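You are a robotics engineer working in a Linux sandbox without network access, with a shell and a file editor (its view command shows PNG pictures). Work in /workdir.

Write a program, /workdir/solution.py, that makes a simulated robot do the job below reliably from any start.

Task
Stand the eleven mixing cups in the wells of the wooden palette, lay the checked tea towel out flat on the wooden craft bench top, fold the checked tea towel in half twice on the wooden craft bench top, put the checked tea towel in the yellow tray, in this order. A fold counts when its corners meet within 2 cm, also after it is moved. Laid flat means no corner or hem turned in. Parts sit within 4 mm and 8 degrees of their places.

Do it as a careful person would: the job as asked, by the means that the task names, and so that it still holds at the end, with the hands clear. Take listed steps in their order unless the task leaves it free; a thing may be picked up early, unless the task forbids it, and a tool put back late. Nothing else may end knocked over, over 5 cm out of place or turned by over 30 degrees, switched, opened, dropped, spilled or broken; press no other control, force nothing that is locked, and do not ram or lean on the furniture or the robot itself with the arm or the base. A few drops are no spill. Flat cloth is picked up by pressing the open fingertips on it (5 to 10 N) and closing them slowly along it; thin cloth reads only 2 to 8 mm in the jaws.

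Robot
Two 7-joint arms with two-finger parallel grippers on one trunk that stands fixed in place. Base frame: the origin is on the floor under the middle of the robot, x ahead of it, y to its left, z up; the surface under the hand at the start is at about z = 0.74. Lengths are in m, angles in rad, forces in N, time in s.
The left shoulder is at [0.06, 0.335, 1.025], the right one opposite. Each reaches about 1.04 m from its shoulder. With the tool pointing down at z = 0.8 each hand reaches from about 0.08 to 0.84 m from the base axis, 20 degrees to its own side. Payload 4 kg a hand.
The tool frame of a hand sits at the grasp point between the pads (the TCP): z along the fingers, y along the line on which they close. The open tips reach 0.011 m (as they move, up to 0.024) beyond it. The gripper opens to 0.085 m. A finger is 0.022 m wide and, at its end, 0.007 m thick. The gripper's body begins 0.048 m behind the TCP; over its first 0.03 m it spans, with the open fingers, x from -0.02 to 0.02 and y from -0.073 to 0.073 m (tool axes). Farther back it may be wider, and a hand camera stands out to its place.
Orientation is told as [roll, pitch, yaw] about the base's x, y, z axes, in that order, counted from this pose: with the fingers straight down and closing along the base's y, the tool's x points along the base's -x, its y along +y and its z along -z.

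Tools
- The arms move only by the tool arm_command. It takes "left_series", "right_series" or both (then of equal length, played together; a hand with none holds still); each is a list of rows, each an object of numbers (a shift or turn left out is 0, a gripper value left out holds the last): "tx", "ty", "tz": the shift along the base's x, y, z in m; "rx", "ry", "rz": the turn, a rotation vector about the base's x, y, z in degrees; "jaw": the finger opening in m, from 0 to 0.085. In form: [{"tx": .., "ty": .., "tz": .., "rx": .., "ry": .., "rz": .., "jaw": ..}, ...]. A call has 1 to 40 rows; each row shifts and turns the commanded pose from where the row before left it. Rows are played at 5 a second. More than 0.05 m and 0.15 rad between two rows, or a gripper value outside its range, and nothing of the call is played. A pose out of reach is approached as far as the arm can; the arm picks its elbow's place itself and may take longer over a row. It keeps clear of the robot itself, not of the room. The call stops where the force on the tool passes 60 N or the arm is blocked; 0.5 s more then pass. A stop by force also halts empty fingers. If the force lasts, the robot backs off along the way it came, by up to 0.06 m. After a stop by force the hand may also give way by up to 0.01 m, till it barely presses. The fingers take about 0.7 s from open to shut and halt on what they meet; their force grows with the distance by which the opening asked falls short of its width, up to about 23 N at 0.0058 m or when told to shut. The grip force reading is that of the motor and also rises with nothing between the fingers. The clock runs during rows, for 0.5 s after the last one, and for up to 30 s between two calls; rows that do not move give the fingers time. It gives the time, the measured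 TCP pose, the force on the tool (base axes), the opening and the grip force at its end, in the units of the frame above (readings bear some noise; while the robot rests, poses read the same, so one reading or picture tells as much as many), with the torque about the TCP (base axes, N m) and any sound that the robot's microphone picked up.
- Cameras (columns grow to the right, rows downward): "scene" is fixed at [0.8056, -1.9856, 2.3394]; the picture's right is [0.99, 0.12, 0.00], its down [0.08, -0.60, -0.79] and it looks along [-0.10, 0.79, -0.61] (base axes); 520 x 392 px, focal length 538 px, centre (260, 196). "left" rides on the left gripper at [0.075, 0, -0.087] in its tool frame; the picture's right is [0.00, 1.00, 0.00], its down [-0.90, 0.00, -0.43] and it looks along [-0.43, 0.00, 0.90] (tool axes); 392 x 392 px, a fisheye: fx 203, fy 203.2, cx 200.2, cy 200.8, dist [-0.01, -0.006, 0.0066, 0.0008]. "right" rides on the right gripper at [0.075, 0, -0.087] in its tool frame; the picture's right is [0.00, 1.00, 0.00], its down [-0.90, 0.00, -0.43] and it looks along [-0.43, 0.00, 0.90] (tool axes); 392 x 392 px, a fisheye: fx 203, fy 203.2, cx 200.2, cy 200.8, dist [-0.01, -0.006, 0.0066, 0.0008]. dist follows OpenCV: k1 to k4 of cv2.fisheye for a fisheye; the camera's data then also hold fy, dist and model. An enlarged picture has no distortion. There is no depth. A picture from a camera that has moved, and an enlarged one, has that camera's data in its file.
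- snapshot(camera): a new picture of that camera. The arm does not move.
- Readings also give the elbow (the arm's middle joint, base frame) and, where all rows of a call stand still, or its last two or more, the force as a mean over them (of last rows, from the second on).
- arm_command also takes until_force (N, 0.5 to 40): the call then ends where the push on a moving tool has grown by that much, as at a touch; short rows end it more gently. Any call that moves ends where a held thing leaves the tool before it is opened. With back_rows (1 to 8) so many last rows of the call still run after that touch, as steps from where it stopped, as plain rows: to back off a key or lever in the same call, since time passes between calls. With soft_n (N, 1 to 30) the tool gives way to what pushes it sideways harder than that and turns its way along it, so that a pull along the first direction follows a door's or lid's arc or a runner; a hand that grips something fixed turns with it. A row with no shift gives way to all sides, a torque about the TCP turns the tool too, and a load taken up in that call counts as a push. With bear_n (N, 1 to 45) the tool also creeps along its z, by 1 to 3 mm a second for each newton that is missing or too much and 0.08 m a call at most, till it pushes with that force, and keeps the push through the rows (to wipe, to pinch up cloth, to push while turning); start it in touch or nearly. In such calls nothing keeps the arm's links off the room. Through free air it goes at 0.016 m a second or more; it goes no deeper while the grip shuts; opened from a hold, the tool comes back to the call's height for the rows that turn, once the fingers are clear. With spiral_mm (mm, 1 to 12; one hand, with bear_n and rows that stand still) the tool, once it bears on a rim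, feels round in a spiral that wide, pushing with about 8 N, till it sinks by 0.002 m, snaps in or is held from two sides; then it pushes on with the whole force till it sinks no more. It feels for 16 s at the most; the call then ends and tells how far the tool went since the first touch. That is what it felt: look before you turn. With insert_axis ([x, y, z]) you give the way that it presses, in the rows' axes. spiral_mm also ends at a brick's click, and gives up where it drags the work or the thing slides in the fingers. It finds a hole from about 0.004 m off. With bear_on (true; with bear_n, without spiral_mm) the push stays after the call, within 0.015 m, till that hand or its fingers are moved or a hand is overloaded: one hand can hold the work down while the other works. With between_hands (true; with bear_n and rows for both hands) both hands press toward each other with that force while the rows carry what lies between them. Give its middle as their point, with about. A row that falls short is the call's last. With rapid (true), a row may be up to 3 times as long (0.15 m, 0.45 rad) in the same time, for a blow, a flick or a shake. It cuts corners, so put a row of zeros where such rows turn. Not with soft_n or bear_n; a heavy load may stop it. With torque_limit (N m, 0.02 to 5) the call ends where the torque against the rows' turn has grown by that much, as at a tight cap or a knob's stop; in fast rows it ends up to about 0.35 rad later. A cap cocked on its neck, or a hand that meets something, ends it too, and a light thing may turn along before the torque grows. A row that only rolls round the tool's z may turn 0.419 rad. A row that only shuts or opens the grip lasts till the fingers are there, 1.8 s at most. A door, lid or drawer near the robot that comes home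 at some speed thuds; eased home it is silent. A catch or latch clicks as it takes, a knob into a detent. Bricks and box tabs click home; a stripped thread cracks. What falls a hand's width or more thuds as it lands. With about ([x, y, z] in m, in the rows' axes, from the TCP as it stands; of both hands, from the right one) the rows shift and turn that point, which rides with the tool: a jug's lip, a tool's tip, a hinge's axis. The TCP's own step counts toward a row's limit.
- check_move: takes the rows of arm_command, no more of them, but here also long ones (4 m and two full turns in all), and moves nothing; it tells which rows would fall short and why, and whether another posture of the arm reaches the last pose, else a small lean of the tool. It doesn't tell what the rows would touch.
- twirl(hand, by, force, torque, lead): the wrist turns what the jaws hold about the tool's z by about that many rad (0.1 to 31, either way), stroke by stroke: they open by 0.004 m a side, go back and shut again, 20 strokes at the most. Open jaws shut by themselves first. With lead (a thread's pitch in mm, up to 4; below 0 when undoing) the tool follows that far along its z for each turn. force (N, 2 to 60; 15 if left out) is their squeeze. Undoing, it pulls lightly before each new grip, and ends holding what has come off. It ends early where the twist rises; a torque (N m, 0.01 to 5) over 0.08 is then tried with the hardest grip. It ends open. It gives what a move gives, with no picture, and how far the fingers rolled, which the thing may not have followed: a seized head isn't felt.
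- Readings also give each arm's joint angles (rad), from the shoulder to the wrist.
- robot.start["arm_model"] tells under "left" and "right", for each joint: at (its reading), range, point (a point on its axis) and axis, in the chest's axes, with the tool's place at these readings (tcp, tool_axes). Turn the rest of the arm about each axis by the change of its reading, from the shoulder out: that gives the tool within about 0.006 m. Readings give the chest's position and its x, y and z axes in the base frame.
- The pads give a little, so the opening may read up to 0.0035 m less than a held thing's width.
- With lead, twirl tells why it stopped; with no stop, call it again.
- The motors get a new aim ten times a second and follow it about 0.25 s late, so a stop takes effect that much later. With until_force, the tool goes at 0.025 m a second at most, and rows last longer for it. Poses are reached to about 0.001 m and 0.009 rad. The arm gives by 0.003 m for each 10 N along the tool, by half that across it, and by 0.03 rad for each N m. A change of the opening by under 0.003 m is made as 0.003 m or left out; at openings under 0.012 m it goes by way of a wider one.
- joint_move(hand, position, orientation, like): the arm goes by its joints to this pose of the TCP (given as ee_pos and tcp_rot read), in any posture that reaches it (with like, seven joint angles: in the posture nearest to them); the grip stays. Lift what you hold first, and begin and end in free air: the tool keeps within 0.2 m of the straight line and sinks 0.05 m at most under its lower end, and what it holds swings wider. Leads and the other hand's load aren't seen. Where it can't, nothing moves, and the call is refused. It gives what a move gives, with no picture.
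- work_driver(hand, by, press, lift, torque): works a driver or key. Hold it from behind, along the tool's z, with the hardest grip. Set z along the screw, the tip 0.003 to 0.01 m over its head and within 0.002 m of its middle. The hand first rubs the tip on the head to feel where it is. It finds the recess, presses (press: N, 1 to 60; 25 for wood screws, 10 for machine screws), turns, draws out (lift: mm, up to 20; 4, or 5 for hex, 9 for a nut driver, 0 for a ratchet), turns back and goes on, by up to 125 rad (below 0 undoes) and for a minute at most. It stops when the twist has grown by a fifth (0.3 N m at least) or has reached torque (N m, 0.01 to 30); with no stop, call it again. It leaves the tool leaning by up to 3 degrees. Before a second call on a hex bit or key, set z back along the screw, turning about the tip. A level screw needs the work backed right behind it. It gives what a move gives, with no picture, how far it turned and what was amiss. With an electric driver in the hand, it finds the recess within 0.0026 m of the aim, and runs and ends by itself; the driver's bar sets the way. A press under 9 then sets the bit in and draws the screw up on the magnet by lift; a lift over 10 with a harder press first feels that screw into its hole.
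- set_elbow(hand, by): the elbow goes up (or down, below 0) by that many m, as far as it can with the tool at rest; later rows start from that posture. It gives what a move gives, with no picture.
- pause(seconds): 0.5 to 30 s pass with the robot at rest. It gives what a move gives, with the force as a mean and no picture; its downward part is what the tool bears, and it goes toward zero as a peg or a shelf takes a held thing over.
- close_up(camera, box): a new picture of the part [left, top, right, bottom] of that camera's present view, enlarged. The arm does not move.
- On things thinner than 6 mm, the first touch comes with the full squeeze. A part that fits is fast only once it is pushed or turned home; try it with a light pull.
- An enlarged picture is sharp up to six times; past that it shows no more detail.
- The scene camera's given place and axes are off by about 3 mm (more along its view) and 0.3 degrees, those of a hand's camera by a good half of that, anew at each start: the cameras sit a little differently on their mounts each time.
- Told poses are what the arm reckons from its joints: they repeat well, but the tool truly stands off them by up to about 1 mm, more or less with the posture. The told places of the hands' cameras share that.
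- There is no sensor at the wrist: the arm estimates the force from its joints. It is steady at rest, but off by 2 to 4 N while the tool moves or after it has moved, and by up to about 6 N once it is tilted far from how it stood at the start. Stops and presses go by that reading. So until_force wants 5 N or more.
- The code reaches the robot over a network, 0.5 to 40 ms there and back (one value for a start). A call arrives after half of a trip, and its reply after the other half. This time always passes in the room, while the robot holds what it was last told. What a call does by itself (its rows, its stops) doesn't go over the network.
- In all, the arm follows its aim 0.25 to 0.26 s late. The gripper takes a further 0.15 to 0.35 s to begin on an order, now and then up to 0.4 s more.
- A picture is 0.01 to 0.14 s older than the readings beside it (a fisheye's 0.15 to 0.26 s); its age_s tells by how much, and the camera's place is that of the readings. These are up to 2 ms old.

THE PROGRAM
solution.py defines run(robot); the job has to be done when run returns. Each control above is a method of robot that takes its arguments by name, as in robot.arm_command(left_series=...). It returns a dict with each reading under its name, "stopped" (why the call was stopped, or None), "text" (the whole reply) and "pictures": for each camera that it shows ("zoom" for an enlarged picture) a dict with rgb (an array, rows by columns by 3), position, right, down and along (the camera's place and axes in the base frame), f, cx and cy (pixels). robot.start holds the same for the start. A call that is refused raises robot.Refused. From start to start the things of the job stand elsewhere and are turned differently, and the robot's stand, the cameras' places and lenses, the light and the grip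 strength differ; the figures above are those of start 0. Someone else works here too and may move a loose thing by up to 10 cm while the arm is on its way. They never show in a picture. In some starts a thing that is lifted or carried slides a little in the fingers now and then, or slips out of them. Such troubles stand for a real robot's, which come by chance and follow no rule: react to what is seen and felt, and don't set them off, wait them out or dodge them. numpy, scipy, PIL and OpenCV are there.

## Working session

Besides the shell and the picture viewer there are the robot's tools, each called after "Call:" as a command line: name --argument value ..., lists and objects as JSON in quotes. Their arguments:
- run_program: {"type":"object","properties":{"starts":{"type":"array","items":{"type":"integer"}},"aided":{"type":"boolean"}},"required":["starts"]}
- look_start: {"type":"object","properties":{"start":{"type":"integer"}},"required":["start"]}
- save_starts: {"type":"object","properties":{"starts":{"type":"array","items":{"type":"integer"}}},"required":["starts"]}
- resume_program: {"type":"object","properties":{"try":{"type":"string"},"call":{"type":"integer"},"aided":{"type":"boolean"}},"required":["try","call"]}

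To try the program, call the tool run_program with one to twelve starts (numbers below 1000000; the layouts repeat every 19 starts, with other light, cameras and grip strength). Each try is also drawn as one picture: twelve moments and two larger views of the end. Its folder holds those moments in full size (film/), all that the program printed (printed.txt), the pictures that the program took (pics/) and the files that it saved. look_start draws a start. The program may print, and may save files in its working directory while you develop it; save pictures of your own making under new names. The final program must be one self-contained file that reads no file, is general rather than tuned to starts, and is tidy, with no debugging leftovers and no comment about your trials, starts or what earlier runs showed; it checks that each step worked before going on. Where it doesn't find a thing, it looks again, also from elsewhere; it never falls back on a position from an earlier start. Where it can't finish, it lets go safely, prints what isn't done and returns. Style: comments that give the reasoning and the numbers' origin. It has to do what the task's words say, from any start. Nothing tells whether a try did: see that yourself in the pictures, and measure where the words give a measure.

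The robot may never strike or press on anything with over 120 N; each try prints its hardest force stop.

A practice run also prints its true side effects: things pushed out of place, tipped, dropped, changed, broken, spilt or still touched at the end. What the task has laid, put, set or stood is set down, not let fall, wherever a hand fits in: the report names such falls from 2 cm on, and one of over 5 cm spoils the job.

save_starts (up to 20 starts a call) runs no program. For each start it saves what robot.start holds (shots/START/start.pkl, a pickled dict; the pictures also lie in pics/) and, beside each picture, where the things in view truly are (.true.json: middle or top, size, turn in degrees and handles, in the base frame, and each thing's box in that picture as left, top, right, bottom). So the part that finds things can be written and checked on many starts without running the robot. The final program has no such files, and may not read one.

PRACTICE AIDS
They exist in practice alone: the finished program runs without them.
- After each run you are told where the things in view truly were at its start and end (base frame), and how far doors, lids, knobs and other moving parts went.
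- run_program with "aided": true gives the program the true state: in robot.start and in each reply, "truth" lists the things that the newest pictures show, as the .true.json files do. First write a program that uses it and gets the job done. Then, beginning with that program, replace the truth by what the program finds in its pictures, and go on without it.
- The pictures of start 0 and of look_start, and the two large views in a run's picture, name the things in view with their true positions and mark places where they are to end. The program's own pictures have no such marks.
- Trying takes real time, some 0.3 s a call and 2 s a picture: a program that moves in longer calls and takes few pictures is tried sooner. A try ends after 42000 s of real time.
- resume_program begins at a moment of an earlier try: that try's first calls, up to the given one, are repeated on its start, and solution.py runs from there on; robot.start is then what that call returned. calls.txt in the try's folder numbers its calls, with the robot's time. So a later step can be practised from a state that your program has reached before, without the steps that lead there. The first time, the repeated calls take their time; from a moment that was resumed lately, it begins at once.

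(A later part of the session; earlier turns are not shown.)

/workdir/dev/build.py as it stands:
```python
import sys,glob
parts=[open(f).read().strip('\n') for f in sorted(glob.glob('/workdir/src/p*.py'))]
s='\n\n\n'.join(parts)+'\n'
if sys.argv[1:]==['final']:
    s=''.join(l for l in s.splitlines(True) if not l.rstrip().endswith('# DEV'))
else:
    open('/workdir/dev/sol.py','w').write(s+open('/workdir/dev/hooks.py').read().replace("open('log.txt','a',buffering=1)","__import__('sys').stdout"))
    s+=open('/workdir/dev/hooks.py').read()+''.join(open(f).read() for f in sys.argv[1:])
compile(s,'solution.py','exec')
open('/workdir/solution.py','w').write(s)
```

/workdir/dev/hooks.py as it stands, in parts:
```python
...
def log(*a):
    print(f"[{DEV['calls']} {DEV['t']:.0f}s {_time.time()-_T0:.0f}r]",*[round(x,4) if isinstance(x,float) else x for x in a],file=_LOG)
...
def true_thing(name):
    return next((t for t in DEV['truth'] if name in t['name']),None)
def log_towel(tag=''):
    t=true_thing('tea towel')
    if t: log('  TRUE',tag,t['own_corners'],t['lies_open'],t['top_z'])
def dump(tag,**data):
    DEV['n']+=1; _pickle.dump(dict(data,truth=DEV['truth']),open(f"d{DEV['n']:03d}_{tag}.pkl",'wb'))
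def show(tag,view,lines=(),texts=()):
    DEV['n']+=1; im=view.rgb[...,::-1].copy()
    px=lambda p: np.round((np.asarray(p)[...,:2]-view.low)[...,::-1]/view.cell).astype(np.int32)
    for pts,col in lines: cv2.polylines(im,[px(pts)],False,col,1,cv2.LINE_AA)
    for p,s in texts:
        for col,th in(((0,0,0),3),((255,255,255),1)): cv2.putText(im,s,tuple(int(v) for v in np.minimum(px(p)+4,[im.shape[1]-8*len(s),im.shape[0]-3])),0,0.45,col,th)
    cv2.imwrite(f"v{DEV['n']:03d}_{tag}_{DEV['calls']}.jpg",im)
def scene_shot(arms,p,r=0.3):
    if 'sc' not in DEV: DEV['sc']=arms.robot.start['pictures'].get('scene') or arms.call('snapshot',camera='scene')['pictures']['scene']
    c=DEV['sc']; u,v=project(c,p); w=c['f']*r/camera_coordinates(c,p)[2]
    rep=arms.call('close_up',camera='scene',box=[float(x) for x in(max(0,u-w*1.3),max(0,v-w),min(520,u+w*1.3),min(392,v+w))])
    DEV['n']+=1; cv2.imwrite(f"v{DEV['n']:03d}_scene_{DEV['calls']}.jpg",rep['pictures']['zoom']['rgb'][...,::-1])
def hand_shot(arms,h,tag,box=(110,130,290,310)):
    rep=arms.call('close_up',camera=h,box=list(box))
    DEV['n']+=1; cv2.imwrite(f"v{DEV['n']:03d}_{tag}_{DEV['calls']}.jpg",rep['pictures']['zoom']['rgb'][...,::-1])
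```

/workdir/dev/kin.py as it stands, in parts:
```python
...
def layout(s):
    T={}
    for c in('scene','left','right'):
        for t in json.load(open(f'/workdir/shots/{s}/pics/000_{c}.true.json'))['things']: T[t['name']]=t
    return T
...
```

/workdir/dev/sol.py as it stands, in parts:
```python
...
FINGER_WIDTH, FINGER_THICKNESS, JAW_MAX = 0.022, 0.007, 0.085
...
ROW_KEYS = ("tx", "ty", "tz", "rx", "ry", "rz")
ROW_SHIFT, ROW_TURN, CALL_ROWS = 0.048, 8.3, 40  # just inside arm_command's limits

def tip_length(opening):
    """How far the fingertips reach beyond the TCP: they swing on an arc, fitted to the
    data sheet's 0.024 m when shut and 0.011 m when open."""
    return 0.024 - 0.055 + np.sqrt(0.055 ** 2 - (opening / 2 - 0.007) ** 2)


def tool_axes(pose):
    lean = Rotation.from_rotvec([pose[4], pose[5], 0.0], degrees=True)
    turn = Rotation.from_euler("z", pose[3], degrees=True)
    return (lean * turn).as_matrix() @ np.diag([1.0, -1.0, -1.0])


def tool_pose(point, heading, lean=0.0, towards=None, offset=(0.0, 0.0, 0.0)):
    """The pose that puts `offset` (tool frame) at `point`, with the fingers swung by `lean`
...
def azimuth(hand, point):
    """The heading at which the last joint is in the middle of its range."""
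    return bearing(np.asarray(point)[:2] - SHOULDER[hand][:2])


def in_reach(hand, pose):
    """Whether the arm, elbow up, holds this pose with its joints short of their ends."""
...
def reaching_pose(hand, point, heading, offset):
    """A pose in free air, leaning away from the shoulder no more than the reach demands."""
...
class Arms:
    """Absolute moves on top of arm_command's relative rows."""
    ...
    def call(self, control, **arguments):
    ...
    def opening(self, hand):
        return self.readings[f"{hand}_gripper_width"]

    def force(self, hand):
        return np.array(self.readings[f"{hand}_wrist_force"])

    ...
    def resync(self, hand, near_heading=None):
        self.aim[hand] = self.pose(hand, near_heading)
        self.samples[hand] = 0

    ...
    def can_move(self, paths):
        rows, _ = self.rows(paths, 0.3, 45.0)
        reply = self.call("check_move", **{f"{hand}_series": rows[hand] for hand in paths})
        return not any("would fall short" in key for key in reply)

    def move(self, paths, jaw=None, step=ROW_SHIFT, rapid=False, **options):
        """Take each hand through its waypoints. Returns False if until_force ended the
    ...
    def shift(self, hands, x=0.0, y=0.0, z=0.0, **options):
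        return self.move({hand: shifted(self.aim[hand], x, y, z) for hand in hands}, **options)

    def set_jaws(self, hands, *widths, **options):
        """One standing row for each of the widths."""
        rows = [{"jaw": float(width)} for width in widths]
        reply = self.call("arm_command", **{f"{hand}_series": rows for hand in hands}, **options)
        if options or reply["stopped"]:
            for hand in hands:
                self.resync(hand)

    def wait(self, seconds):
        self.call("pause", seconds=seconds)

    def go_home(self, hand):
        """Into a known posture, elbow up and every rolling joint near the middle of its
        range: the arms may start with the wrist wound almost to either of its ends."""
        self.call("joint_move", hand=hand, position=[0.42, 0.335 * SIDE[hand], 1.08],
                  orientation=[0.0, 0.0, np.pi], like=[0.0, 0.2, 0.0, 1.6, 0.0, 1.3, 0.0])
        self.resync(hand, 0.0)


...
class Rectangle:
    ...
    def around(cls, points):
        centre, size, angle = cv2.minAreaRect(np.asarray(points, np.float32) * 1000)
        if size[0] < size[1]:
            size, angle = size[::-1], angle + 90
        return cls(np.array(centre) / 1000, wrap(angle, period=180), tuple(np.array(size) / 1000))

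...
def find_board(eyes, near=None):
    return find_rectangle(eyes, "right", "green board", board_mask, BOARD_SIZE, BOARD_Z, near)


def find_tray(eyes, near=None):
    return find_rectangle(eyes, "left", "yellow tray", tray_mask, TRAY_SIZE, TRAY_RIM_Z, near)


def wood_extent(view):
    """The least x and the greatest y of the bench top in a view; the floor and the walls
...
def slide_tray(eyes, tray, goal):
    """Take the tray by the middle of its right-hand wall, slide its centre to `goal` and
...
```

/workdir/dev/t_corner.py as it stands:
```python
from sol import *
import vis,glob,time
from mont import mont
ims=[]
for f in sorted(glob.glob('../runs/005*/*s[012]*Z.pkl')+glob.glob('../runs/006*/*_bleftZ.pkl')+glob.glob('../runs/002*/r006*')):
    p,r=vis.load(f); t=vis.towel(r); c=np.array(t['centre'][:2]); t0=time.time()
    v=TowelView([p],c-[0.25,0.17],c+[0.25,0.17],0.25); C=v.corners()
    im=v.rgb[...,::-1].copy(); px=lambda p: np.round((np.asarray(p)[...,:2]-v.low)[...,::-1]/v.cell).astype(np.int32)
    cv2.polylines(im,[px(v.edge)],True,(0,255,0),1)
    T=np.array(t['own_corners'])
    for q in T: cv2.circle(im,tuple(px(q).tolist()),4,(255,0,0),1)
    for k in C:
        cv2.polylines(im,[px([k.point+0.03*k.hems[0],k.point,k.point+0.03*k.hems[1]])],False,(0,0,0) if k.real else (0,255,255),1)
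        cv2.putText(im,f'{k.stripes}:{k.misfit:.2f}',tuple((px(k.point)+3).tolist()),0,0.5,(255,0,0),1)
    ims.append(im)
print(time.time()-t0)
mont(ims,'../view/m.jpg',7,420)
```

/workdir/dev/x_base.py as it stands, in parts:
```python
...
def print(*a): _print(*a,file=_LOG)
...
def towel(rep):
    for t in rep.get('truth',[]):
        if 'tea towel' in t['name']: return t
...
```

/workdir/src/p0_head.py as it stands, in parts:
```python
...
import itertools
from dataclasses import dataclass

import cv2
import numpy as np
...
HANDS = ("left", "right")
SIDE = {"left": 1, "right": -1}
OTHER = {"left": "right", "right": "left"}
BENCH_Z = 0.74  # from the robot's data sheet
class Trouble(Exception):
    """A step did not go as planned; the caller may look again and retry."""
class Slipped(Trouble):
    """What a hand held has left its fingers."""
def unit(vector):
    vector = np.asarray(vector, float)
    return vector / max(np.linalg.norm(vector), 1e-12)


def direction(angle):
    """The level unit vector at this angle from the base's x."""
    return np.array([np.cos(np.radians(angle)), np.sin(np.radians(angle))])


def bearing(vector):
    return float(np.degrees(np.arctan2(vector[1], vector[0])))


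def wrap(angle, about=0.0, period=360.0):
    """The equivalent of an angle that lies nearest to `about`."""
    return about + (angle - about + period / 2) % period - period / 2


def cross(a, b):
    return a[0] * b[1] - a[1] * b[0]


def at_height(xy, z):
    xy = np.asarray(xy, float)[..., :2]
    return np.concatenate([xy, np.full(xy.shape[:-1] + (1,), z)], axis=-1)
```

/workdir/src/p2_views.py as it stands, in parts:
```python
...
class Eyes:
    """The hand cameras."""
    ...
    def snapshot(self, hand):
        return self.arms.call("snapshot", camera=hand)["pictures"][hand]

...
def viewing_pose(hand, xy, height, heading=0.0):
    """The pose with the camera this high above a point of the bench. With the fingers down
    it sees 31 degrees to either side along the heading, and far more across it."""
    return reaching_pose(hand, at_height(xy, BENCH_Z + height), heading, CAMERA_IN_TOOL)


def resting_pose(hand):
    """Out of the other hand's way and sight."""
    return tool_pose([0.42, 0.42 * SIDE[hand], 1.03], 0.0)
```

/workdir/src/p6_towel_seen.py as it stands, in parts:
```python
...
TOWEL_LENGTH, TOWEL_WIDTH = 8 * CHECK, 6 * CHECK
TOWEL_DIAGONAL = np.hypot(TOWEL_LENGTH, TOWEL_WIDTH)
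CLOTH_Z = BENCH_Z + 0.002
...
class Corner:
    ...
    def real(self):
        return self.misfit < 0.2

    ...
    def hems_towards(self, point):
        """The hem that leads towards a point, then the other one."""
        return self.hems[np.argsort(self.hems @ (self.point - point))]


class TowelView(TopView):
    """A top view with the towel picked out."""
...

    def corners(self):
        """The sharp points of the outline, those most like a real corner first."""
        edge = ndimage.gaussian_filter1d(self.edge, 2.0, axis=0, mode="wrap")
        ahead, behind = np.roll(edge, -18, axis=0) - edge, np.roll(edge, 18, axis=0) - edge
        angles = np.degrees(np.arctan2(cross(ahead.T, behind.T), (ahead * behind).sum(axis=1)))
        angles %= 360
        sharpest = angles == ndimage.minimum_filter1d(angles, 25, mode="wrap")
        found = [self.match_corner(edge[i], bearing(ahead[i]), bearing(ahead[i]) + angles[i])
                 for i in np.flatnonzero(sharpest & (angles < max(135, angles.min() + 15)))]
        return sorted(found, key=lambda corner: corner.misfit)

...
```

View /workdir/view/m.jpg

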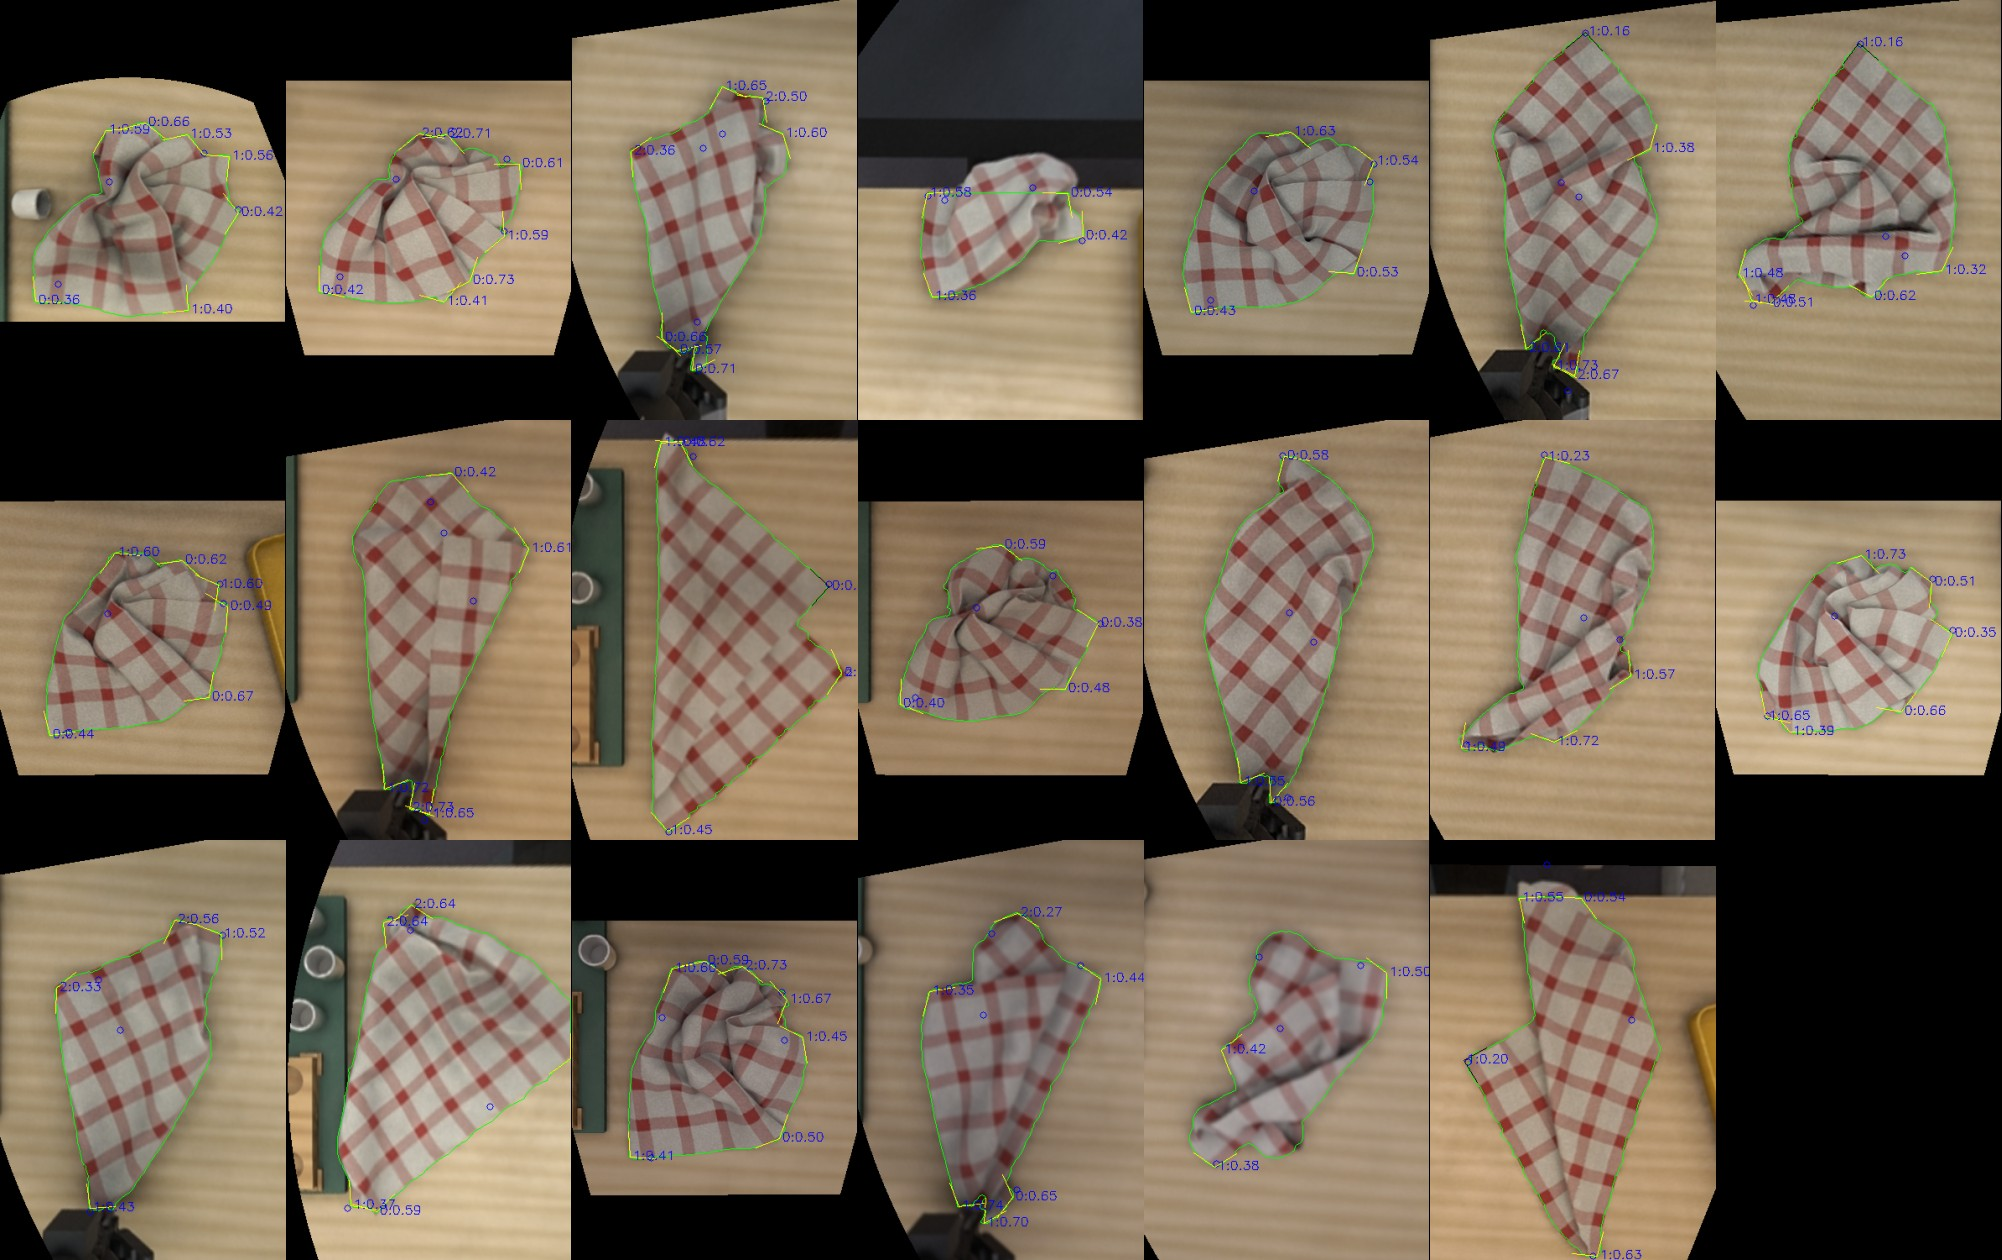

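```bash
cd /workdir; grep -n "def pinch" -A22 dev/x_base.py; cat dev/x3.py; cd dev; python3 -c "
import kin,numpy as np
print(kin.AM['left']['range'],kin.AM['right']['range'])
for s in range(19):
    T=kin.layout(s); b=T['cup board']['centre']; t=T['towel tray']; print(s,b[:2],t['top'][:2],t['yaw'],T['checked tea towel']['centre'][:2],[n for n in T if not any(k in n for k in('cup','towel','tray','palette','bench'))])
"; cat ../runs/005_start18/printed.txt | head -60
```

```text
91:def pinch(b,h,xy,yaw,w=0.04,F=9):
92-    b.go(**{h:[P([xy[0],xy[1],0.84],yaw),P([xy[0],xy[1],0.79],yaw),P([xy[0],xy[1],0.769],yaw)]},jaw=w)
93-    r=b.cmd(**{h+'_series':[dict(jaw=w)]*3+[dict(jaw=float(x)) for x in np.linspace(w,0,7)[1:]]+[dict(jaw=0)]},bear_n=F); b.st(h,'shut')
94-    b.up(0.03,h); b.st(h,'up')
95-    return b.last[h+'_gripper_width']>0.0005
96-
97-def home(b):
98-    for h,sg in(('right',-1),('left',1)):
99-        b.last=b.r.joint_move(hand=h,position=[0.45,0.335*sg,1.05],orientation=[0,0,np.pi],like=[0,.24,0,1.7,0,1.2,0]); b.q[h]=b.meas(h,0); b.k[h]=1
100-        print('home',h,b.last['t'],b.last[h+'_joint angles'],b.last['stopped'])
101-def project(pic,X):
102-    d=np.asarray(X,float)-pic['position']; x,y,z=d@pic['right'],d@pic['down'],d@pic['along']
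103-    if pic.get('model')=='fisheye':
104-        r=np.hypot(x,y)+1e-12; t=np.arctan2(r,z); k=pic['dist']; s=t*(1+k[0]*t**2+k[1]*t**4+k[2]*t**6+k[3]*t**8)/r
105-        return np.stack([pic['cx']+pic['f']*x*s,pic['cy']+pic['fy']*y*s],-1)
106-    return np.stack([pic['cx']+pic['f']*x/z,pic['cy']+pic['f']*y/z],-1)
107-def zoom_on(b,h,pic,X,tag=''):
108-    uv=project(pic,X); lo=np.clip(uv.min(0),0,391); hi=np.clip(uv.max(0),1,392)
109-    return b.zoom(h,[*lo,*hi],tag)
110-def lane(rep):
111-    bo=thing(rep,'cup board'); tr=thing(rep,'towel tray'); a=np.radians(tr['yaw']+90)
112-    return bo['centre'][0]-0.21,bo['centre'][1]+0.135,tr['top'][1]-0.11*np.cos(a)-0.135*abs(np.sin(a))
113-def look(b,h,tag,c=None,r=0.2):
--
123:def pinch2(b,S,w=0.04,F=9,n=6):
124-    b.go(**{h:[G(xy,z,hd,tl,w) for z in (0.80,0.765,0.746)] for h,(xy,hd,tl) in S.items()},jaw=w)
125-    rows=[dict(jaw=w)]*3+[dict(jaw=float(x)) for x in np.linspace(w,0,n+1)[1:]]+[dict(jaw=0)]
126-    b.cmd(**{h+'_series':rows for h in S},bear_n=F)
127-    for h in S: b.st(h,'shut')
128-    b.up(0.02,*S)
129-    return all(b.last[h+'_gripper_width']>0.0005 for h in S)
130-def unit(v): return np.asarray(v)/np.linalg.norm(v)
131-def hdg(v): return float(np.degrees(np.arctan2(v[1],v[0])))
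132-def fit_head(h,xy,hd,final=None):
133-    az=hdg([xy[0]-0.06,xy[1]-(0.335 if h=='left' else -0.335)])
134-    return az+(hd-az+90)%180-90
135:def pinch2(b,S,w=0.04,F=9,n=6):
136-    b.go(**{h:[G(xy,z,hd,tl,w) for z in (0.81,0.765,0.746)] for h,(xy,hd,tl) in S.items()},jaw=w)
137-    rows=[dict(jaw=w)]*3+[dict(jaw=float(x)) for x in np.linspace(w,0,n+1)[1:]]+[dict(jaw=0)]*3
138-    b.cmd(**{h+'_series':rows for h in S},bear_n=F)
139-    for h in S: b.st(h,'shut')
140-    b.up(0.012,*S)
141-    for h in S: b.st(h,'lifted')
142-    return all(b.last[h+'_gripper_width']>0.0005 for h in S)
143-def tray_to(b,tr,dy):
144-    a=np.radians(tr['yaw']+90); c=np.array(tr['top'][:2]); g=c-0.108*np.array([-np.sin(a),np.cos(a)]); hd=np.degrees(a)
145-    b.go(left=[G(g,z,hd) for z in (0.82,0.77,0.749)],jaw=0.035); b.cmd(False,left_series=[dict(jaw=0)]*3); b.st('left','tray')
146-    b.go(left=G(g+[0,dy],0.750,hd),step=0.02); b.st('left','tray'); b.jaw('left',0.03); b.up(0.08,'left')
147-def top(b,c,tag,r=0.23,h='left'):
148-    o='right' if h=='left' else 'left'
149-    b.go(**{h:P([c[0]-0.075,c[1],1.07],0),o:P([0.42,-0.42 if o=='right' else 0.3,1.0],0)},jaw=0.06,rapid=True,step=0.08,ang=20)
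150-    return look(b,h,tag,c,r)
151-def relay(b,C,kL,kR,ex,yc,w=0.04,din=0.014,dside=0.018):
152-    e=unit(C[kL,:2]-C[kR,:2]); n=np.array([-e[1],e[0]]); s=np.sign((C.mean(0)-C[kL])[:2]@n); n=n*s   # s=+1: body on near side
153-    W,D=(0.29,0.38) if kL+kR==3 else (0.38,0.29)
154-    gL=C[kL,:2]+n*din-e*dside; gR=C[kR,:2]+n*din+e*dside
155-    hL=fit_head('left',gL,hdg(e)); hR=fit_head('right',gR,hdg(e)); turn=90-hdg(e)%360
156-    b.go(left=G(gL,0.88,hL),right=G(gR,0.88,hR),rapid=True,step=0.08,ang=20)
157-    ok=pinch2(b,{'left':(gL,hL,0),'right':(gR,hR,0)},w)
def run(robot):
    print('began',time.strftime('%X'))
    b=Bot(robot); home(b)
    ex,y0,y1=lane(robot.start); yc=(y0+y1)/2
    t=tw(robot.start); c=np.array(t['centre'])
    def inset(t,k,m=0.02):
        C=np.array(t['own_corners']); d=unit((np.array(t['centre'])-C[k])[:2]); a=np.degrees(np.arctan2(-d[1],-d[0])); return C[k][:2]+m*d,(a+90)%180-90
    b.go(right=P([c[0]-0.075,c[1],1.0],0)); t=look(b,'right','s0',r=0.15)
    xy,hd=inset(t,3); pinch2(b,{'right':(xy,hd,0)})
    b.go(right=[P([c[0]-0.03,yc,0.95],0),P([ex+0.1,yc,1.2],0,20,0)]); b.r.pause(seconds=0.5); tw(b.last,'hang')
    b.go(right=[P([ex+0.1,yc,1.14],0,20,0),P([ex+0.2,yc,0.95],0),P([ex+0.48,yc-0.05,0.79],0,15,0)],step=0.035)
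    b.go(left=P([ex+0.2,yc+0.12,1.05],-90)); t=look(b,'left','s1')
    xy,hd=inset(t,1); b.go(left=P([xy[0],xy[1],0.88],hd)); pinch2(b,{'left':(xy,hd,0)})
    b.go(left=[P([ex+0.1,yc,0.9],0),P([ex+0.07,yc+0.08,1.0],0)],right=[P([ex+0.44,yc,0.9],0,15,0),P([ex+0.45,yc+0.08,1.0],0,20,0)]); b.st('left'); b.st('right'); tw(b.scene([ex+0.25,yc,0.9]),'diag')
    b.go(left=[P([ex+0.07,yc+0.08,0.96],0),P([ex+0.07,yc-0.12,0.775],0)],right=[P([ex+0.45,yc+0.08,0.96],0,20,0),P([ex+0.45,yc-0.12,0.775],0,15,0)],step=0.03)
    b.cmd(False,left_series=[dict(jaw=0.04)],right_series=[dict(jaw=0.04)]); b.up(0.08,*H)
    b.go(left=P([ex+0.25,yc+0.075,1.05],-90),right=P([0.45,-0.4,1.0],0)); t=look(b,'left','s2',r=0.22)
    print('ended',time.strftime('%X'))
[[-3.05433, 3.05433], [-2.19911, 2.19911], [-3.05433, 3.05433], [0.03491, 2.53073], [-3.05433, 3.05433], [-2.04204, 2.04204], [-3.05433, 3.05433]] [[-3.05433, 3.05433], [-2.19911, 2.19911], [-3.05433, 3.05433], [0.03491, 2.53073], [-3.05433, 3.05433], [-2.04204, 2.04204], [-3.05433, 3.05433]]
0 [0.56, -0.33] [0.608, 0.261] -85.0 [0.595, -0.036] []
1 [0.56, -0.43] [0.544, 0.139] -90.0 [0.646, -0.134] []
2 [0.51, -0.48] [0.519, 0.185] -82.0 [0.599, -0.192] []
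3 [0.56, -0.43] [0.588, 0.241] -85.0 [0.65, -0.147] []
4 [0.56, -0.38] [0.562, 0.213] -103.0 [0.58, -0.103] []
5 [0.51, -0.43] [0.502, 0.22] -77.0 [0.54, -0.084] []
6 [0.56, -0.33] [0.552, 0.279] -86.0 [0.577, -0.058] []
7 [0.51, -0.43] [0.548, 0.223] -116.0 [0.537, -0.111] []
8 [0.56, -0.48] [0.614, 0.079] -119.0 [0.652, -0.197] []
9 [0.46, -0.43] [0.43, 0.187] -87.0 [0.537, -0.16] []
10 [0.56, -0.48] [0.548, 0.173] -84.0 [0.652, -0.183] []
11 [0.51, -0.48] [0.507, 0.115] -62.0 [0.561, -0.141] []
12 [0.51, -0.38] [0.529, 0.286] -61.0 [0.582, -0.093] []
13 [0.41, -0.43] [0.453, 0.175] -99.0 [0.49, -0.088] []
14 [0.46, -0.43] [0.401, 0.229] -88.0 [0.496, -0.103] []
15 [0.56, -0.48] [0.582, 0.157] -86.0 [0.652, -0.144] []
16 [0.41, -0.43] [0.371, 0.213] -83.0 [0.484, -0.094] []
17 [0.46, -0.38] [0.481, 0.239] -60.0 [0.531, -0.104] []
18 [0.46, -0.38] [0.488, 0.254] -74.0 [0.485, -0.006] []
```

```bash
cd /workdir; sed -i 's/return self.misfit < 0.2$/return self.misfit < 0.26/' src/p6_towel_seen.py
cat > src/p7_towel_hands.py <<'E'
# ----------------------------------------------------------------------------------------
# Handling the towel
# ----------------------------------------------------------------------------------------

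PINCH_OPENING = 0.03
PINCH_FORCE = 9      # the upper end of the 5 to 10 N that flat cloth wants
HEM_MARGIN = 0.002   # cloth left outside the outer finger, against errors of sight
CORNER_INSET = 0.017  # half a finger's width, and 6 mm to spare
SHUT_TIP = (0.0, 0.0, tip_length(0.0))


@dataclass
class Lane:
    """The free strip of bench between the board and the tray."""
    edge_x: float
    right_y: float
    left_y: float

    @property
    def middle(self):
        """Where the flat towel's centre belongs: near enough for upright hands to reach its
        far hem, with its near hem clear of both the bench's edge and the robot."""
        return np.array([max(self.edge_x + 0.05, 0.38) + TOWEL_WIDTH / 2,
                         (self.right_y + self.left_y) / 2])


@dataclass
class Grip:
    """Where a hand pinches up a pleat."""
    hand: str
    point: np.ndarray
    along: np.ndarray   # the pleat's direction; the cloth hangs straight if it faces the other hand
    inward: np.ndarray  # from the hem into the cloth; zero where there is no hem to go by
    opening: float = PINCH_OPENING

    @classmethod
    def on_hem(cls, hand, hem_point, along, cloth_point):
        """Both fingers on the cloth, one behind the other as seen from the hem."""
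        inward = np.sign(cross(along, cloth_point - hem_point)) * direction(bearing(along) + 90)
        depth = HEM_MARGIN + FINGER_THICKNESS + PINCH_OPENING / 2
        return cls(hand, hem_point + depth * inward, along, inward, PINCH_OPENING)

    @classmethod
    def on_corner(cls, hand, corner, towards):
        """On a real corner, by the hem that leads towards a point. Any other tip is pinched
        crosswise, where it is wide enough for both fingers."""
        if not corner.real:
            return cls(hand, corner.point + 0.033 * corner.inward, corner.inward, np.zeros(2), 0.04)
        along, across = corner.hems_towards(towards)
        return cls.on_hem(hand, corner.point + CORNER_INSET * along, along, corner.point + across)

    def headings(self):
        """The heading for pinching, and the one that turns the pleat to the other hand. The
        camera goes on the inner side unless the wrist's range of 175 degrees forbids it."""
        for flip in (0, 180):
            facing = (flip - 90) * SIDE[self.hand]
            heading = wrap(bearing(self.along) + flip, facing)
            if abs(heading - azimuth(self.hand, self.point)) < 155:
                break
        return heading, facing

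    def pose(self, height):
        """With the open tips this high over the bench. Both tips must press alike, so the hand
        may lean only about the line on which they close."""
        for lean in sorted(range(-30, 35, 5), key=abs):
            z = BENCH_Z + height + FINGER_WIDTH / 2 * abs(np.sin(np.radians(lean)))
            pose = tool_pose(at_height(self.point, z), self.headings()[0], lean,
                             offset=(0, 0, tip_length(self.opening)))
            if in_reach(self.hand, pose):
                return pose
        raise Trouble(f"the {self.hand} hand cannot pinch at {np.round(self.point, 2)}")


class ClothHands:
    """What the hands can do with the towel."""

    def __init__(self, eyes, lane):
        self.eyes, self.arms, self.lane = eyes, eyes.arms, lane
        self.held = {}

    def rest(self, hand):
        self.arms.move({hand: resting_pose(hand)}, rapid=True)

    def look(self, hand="left", spot=None, height=0.43):
        """A sharp top view of the whole towel."""
        lane = self.lane
        spot = lane.middle if spot is None else spot
        poses = {hand: viewing_pose(hand, spot, height, -90 * SIDE[hand])}
        if OTHER[hand] not in self.held:
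            poses[OTHER[hand]] = resting_pose(OTHER[hand], 90 * SIDE[hand])
        self.arms.move(poses, jaw=JAW_MAX, rapid=True)
        view = TowelView([self.eyes.snapshot(hand)], (lane.edge_x - 0.02, lane.right_y - 0.15),
                         (1.0, lane.left_y + 0.15), lane.edge_x)
        low, high = view.edge.min(axis=0) - 0.025, view.edge.max(axis=0) + 0.025
        pictures = self.eyes.pictures(hand, low, high, CLOTH_Z, 2)
        view = TowelView(pictures, low, high, lane.edge_x)
        dev_towel(view, pictures, lane)  # DEV
        return view

    def can_pinch(self, grips):
        try:
            paths = {grip.hand: [grip.pose(0.09), grip.pose(0.0)] for grip in grips}
        except Trouble:
            return False
        on_bench = all(grip.point[0] > self.lane.edge_x + 0.02 for grip in grips)
        return on_bench and self.arms.can_move(paths)

    def pinch(self, grips):
        """Press the open tips on the cloth and shut them slowly. The hand moves inward as
        they shut, so that the inner finger stands still and pins the towel where it lies."""
        arms = self.arms
        openings = {grip.hand: grip.opening for grip in grips}
        arms.move({grip.hand: grip.pose(0.09) for grip in grips}, jaw=openings, rapid=True)
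        arms.move({grip.hand: grip.pose(0.03) for grip in grips})
        arms.move({grip.hand: grip.pose(0.005) for grip in grips}, until_force=PINCH_FORCE)
        steps = 8
        series = {}
        for grip in grips:
            x, y = map(float, grip.inward * grip.opening / 2 / steps)
            widths = np.linspace(grip.opening, 0, steps + 1).tolist()
            series[f"{grip.hand}_series"] = ([{"jaw": grip.opening}] * 3
                                             + [{"jaw": w, "tx": x, "ty": y} for w in widths[1:]]
                                             + [{"jaw": 0.0}] * 3)
        arms.call("arm_command", **series, bear_n=PINCH_FORCE)
        for grip in grips:
            arms.resync(grip.hand)
            self.held[grip.hand] = grip
        log('pinched', [(g.hand, g.point, arms.opening(g.hand), arms.force(g.hand), arms.aim[g.hand][2]) for g in grips])  # DEV
        arms.shift(openings, z=0.02, step=0.01)
        log('  lifted', [arms.opening(g.hand) for g in grips]); log_towel()  # DEV
        self.check_hold()

    def check_hold(self):
        """Cloth keeps the jaws 1 mm or more apart; empty, they read 0."""
        for hand in self.held:
            if self.arms.opening(hand) < 0.0005:
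                raise Slipped(f"the {hand} hand holds no cloth")

    def let_go(self, hands):
        hands = list(hands)
        self.arms.set_jaws(hands, 0.02, 0.05)
        for hand in hands:
            self.held.pop(hand, None)
        self.arms.shift(hands, z=0.08, step=0.025)

    def holding_pose(self, hand, xy, height):
        return reaching_pose(hand, at_height(xy, BENCH_Z + height),
                             self.held[hand].headings()[1], SHUT_TIP)

    def side_by_side(self, span, *stations):
        """Paths of both hands, a span apart, through stations given as (x, height)."""
        y = self.lane.middle[1]
        return {hand: [self.holding_pose(hand, (x, y + SIDE[hand] * span / 2), height)
                       for x, height in stations] for hand in HANDS}

    def tip(self, hand):
        pose = self.arms.pose(hand)
        return pose[:3] + tool_axes(pose) @ SHUT_TIP

    def span(self):
        return np.linalg.norm(self.tip("left") - self.tip("right"))

    def trail(self, hand):
        """Let the towel hang from one hand, so that a corner is lowest, and draw it across the
        lane on a shallow slope: friction rolls that corner out flat. Returns the way drawn."""
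        side, y = SIDE[hand], self.lane.middle[1]
        start = np.array([0.74, y - 0.13 * side])
        end = np.array([max(self.lane.edge_x + 0.03, 0.33), y + 0.22 * side])
        clear = TOWEL_DIAGONAL + 0.03
        self.arms.move({hand: [self.holding_pose(hand, self.lane.middle, 0.3),
                               self.holding_pose(hand, start, clear)]})
        self.arms.wait(1.0)
        log_towel('hang')  # DEV
        self.arms.move({hand: [self.holding_pose(hand, start, clear - 0.06),
                               self.holding_pose(hand, (start + end) / 2, 0.31),
                               self.holding_pose(hand, end, 0.18)]}, step=0.035)
        self.check_hold()
        return start, end

    def stretch_and_lay(self, way):
        """Lift the towel with both hands, draw it taut between them and lay it down while
        moving away from the robot (way 1) or towards it (way -1). Returns the taut span."""
        middle = self.lane.middle[0]
        start = middle - 0.24 if way > 0 else middle + 0.3
        top = (start, TOWEL_LENGTH + 0.02)
        self.arms.move(self.side_by_side(self.span() - 0.015, (middle, 0.25), top))
        log('  before stretch', self.span(), self.arms.force('left'), self.arms.force('right'))  # DEV
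        self.arms.move(self.side_by_side(TOWEL_DIAGONAL, top), step=0.003, until_force=6)
        log('  stretched', self.span(), self.arms.force('left'), self.arms.force('right')); log_towel()  # DEV
        span = self.span() - 0.012
        self.arms.move(self.side_by_side(span, top))
        log('  eased', self.span(), self.arms.force('left'), self.arms.force('right'), [self.arms.opening(h) for h in HANDS]); log_towel()  # DEV
        scene_shot(self.arms, [start, self.lane.middle[1], 1.0])  # DEV
        self.check_hold()
        depth = TOWEL_LENGTH * TOWEL_WIDTH / (span + 2 * CORNER_INSET)
        end = middle - way * (TOWEL_WIDTH / 2 - 0.035)
        self.arms.move(self.side_by_side(span, (start, min(depth - 0.02, top[1]))))
        self.arms.move(self.side_by_side(span, (end - way * 0.03, 0.025), (end, 0.009)), step=0.03)
        self.check_hold()
        return span
E
cat > src/p8_towel_job.py <<'E'
# ----------------------------------------------------------------------------------------
# Spreading and folding
# ----------------------------------------------------------------------------------------

def flat_corners(view):
    """The four corners (near right, far right, far left, near left) if the towel lies flat
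    with its long hems across the lane, else None."""
    corners = [corner for corner in view.corners if corner.real]
    if len(corners) != 4:
        return None
    corners.sort(key=lambda corner: bearing(corner.point - view.centre))
    points = np.array([corner.point for corner in corners])
    sides = np.linalg.norm(np.roll(points, -1, axis=0) - points, axis=1)
    log('sides', sides)  # DEV
    if np.abs(sides - [TOWEL_WIDTH, TOWEL_LENGTH] * 2).max() > 0.012:
        return None
    return corners


def hem_grips(hands, view):
    """Grips for both hands on the two ends of one hem, or None."""
    options = []
    for a, b in itertools.permutations([c for c in view.corners if c.real], 2):
        chord = a.point - b.point
        length = np.linalg.norm(chord)
        if abs(a.stripes - b.stripes) == 1 and length > 0.22 and chord[1] > -0.3 * length:
            score = length + 0.05 * chord[1] / length - 0.2 * (a.misfit + b.misfit)
            options.append((score, [Grip.on_corner("left", a, b.point),
                                    Grip.on_corner("right", b, a.point)]))
    options.sort(key=lambda option: -option[0])
    return next((grips for _, grips in options if hands.can_pinch(grips)), None)


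def lay_by_hem(hands, view):
    """The towel is drawn on to the side on which it lay, so that it need not turn over."""
    left, right = hands.tip("left")[:2], hands.tip("right")[:2]
    hands.stretch_and_lay(1 if cross(left - right, view.centre - right) > 0 else -1)
    hands.let_go(HANDS)


def unravel(hands, view, skip):
    """From a heap to a roughly flat towel, passing it from hand to hand."""
    def jut(corner):
        return np.linalg.norm(corner.point - view.centre) - 0.3 * corner.misfit

    options = [Grip.on_corner(hand, corner, view.centre)
               for corner in sorted(view.corners, key=jut, reverse=True)
               for hand in (HANDS if corner.point[1] > view.centre[1] else HANDS[::-1])]
    grip = next((grip for grip in options[2 * skip:] + options if hands.can_pinch([grip])), None)
    if grip is None:
        raise Trouble("no tip of the towel is within reach")
    first, second = grip.hand, OTHER[grip.hand]
    hands.rest(second)
    hands.pinch([grip])
    for _ in range(2):
        start, end = hands.trail(first)
        view = hands.look(second, start + 0.2 * (end - start), 0.33)
        corner = max(view.corners, key=lambda c: c.point @ unit(start - end) + 0.05 * c.real)
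        if corner.real:
            break
    hands.pinch([Grip.on_corner(second, corner, corner.point + [0, SIDE[first]])])
    span = hands.stretch_and_lay(1)
    if span < TOWEL_LENGTH - 0.02:
        hands.let_go(HANDS)
        return
    hands.let_go([first])
    kept = hands.tip(second)[:2]
    view = hands.look(first, hands.lane.middle + [0, 0.06 * SIDE[first]], 0.38)
    ears = [c for c in view.corners if c.point[0] < kept[0] - 0.1]
    ears.sort(key=lambda c: np.linalg.norm(c.point - kept) - c.misfit, reverse=True)
    grips = (Grip.on_corner(first, ear, kept) for ear in ears)
    grip = next((grip for grip in grips if hands.can_pinch([grip])), None)
    if grip is None:
        raise Trouble("no free corner shows")
    hands.pinch([grip])
    lay_by_hem(hands, view)


def recover(hands):
    """Lay down whatever still hangs from a hand, and let go."""
    for hand in list(hands.held):
        if hands.arms.opening(hand) < 0.0005 or len(hands.held) == 2:
            hands.let_go([hand])
            hands.rest(hand)
    for hand in list(hands.held):
        if hands.tip(hand)[2] > BENCH_Z + 0.05:
            hands.arms.move({hand: hands.holding_pose(hand, hands.lane.middle, 0.03)})
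        hands.let_go([hand])


def spread(hands):
    misses = 0
    for _ in range(DEV.get('rounds', 5)):
        try:
            view = hands.look()
            corners = flat_corners(view)
            if corners:
                return corners
            grips = hem_grips(hands, view)
            if grips:
                log('== by hem')  # DEV
                hands.pinch(grips)
                lay_by_hem(hands, view)
            else:
                log('== unravel')  # DEV
                unravel(hands, view, misses)
            misses = 0
        except Trouble as trouble:
            log('TROUBLE', trouble)  # DEV
            misses += 1
            recover(hands)
    raise Trouble("the towel does not lie flat")


def fold_over(hands, grips, targets, lean=0.0):
    """Carry pinched hem points over to their targets."""
    hands.pinch(grips)
    paths = {}
    for grip, target in zip(grips, targets):
        start = hands.tip(grip.hand)[:2]
        flap = HEM_MARGIN + FINGER_THICKNESS + grip.opening
        end = target - flap * grip.inward
        rise = 0.45 * np.linalg.norm(end - start)
        paths[grip.hand] = [
            tool_pose(at_height(start + part * (end - start), BENCH_Z + height), grip.headings()[0],
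                      lean * part, bearing(-grip.inward), SHUT_TIP)
            for part, height in ((0.4, rise), (0.6, rise), (0.9, 0.04), (1.0, 0.016))]
    hands.arms.move(paths, step=0.02)
    log_towel('before release'); [hand_shot(hands.arms, h, 'held') for h in paths]  # DEV
    hands.check_hold()
    hands.let_go(paths)


def fold_lengthwise(hands, corners):
    near_right, far_right, far_left, near_left = (corner.point for corner in corners)
    far, near = unit(far_left - far_right), unit(near_left - near_right)
    grips = [Grip.on_hem("left", far_left - CORNER_INSET * far, -far, near_left),
             Grip.on_hem("right", far_right + CORNER_INSET * far, far, near_right)]
    fold_over(hands, grips, [near_left - CORNER_INSET * near, near_right + CORNER_INSET * near])


def fold_crosswise(hands, view):
    strip = Rectangle.around(view.edge)
    log('strip', strip)  # DEV
    along = direction(wrap(strip.angle, 90, 180))
    end = along * strip.size[0] / 2
    grip = Grip.on_hem("left", strip.centre + end, direction(bearing(along) - 90), strip.centre)
    fold_over(hands, [grip], [strip.centre - end])
E
python3 - <<'E'
f='/workdir/src/p6_towel_seen.py'; s=open(f).read()
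s=s.replace("    def corners(self):","    @cached_property\n    def corners(self):")
open(f,'w').write(s)
f='/workdir/src/p0_head.py'; s=open(f).read()
s=s.replace("from dataclasses import dataclass\n","from dataclasses import dataclass\nfrom functools import cached_property\n")
open(f,'w').write(s)
f='/workdir/src/p2_views.py'; s=open(f).read()
s=s.replace("def resting_pose(hand):","def resting_pose(hand, heading=0.0):").replace("1.03], 0.0)","1.03], heading)")
open(f,'w').write(s)
E
sed -i 's/v.corners()/v.corners/' dev/t_corner.py
cat >> dev/hooks.py <<'E'
def dev_towel(view,pictures,lane,tag='towel'):
    dump(tag,pictures=pictures,low=view.low,high=view.xy[-1,-1],edge_x=lane.edge_x); DEV['n']-=1
    C=view.corners; t=true_thing('tea towel')
    L=[([k.point+0.02*k.hems[0],k.point,k.point+0.02*k.hems[1]],(0,160,0) if k.real else (0,255,255)) for k in C]
    if t: L+=[([np.array(q[:2])+0.004*direction(a) for a in range(0,361,45)],(255,0,0)) for q in t['own_corners']]
    show(tag,view,L,[(k.point,f'{k.stripes}:{k.misfit:.2f}') for k in C if k.misfit<0.45])
    log('look',[(k.point.round(3).tolist(),k.stripes,round(k.misfit,2)) for k in C if k.misfit<0.45]); log_towel()
E
cat > dev/y1.py <<'E'
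def run(robot):
    arms=Arms(robot); eyes=Eyes(arms)
    for h in HANDS[::-1]: arms.go_home(h)
    board,view=find_board(eyes); ex=wood_extent(view); log('extent',ex,true_thing('cup board'))
    arms.move({'right':resting_pose('right')},rapid=True)
    tray,view=find_tray(eyes); log('extent',wood_extent(view),true_thing('towel tray'))
    yb=board.corners[:,1].max(); dy=yb+0.51-tray.corners[:,1].min()
    tray=slide_tray(eyes,tray,tray.centre+[0,dy])
    hands=ClothHands(eyes,Lane(ex[0],yb,tray.corners[:,1].min())); log(hands.lane)
    try:
        C=spread(hands); log('FLAT')
        fold_lengthwise(hands,C); v=hands.look()
        fold_crosswise(hands,v); v=hands.look()
    except Trouble as e: print(e); log('END',e)
E
python3 dev/build.py dev/y1.py
```

```text
(no output)
```

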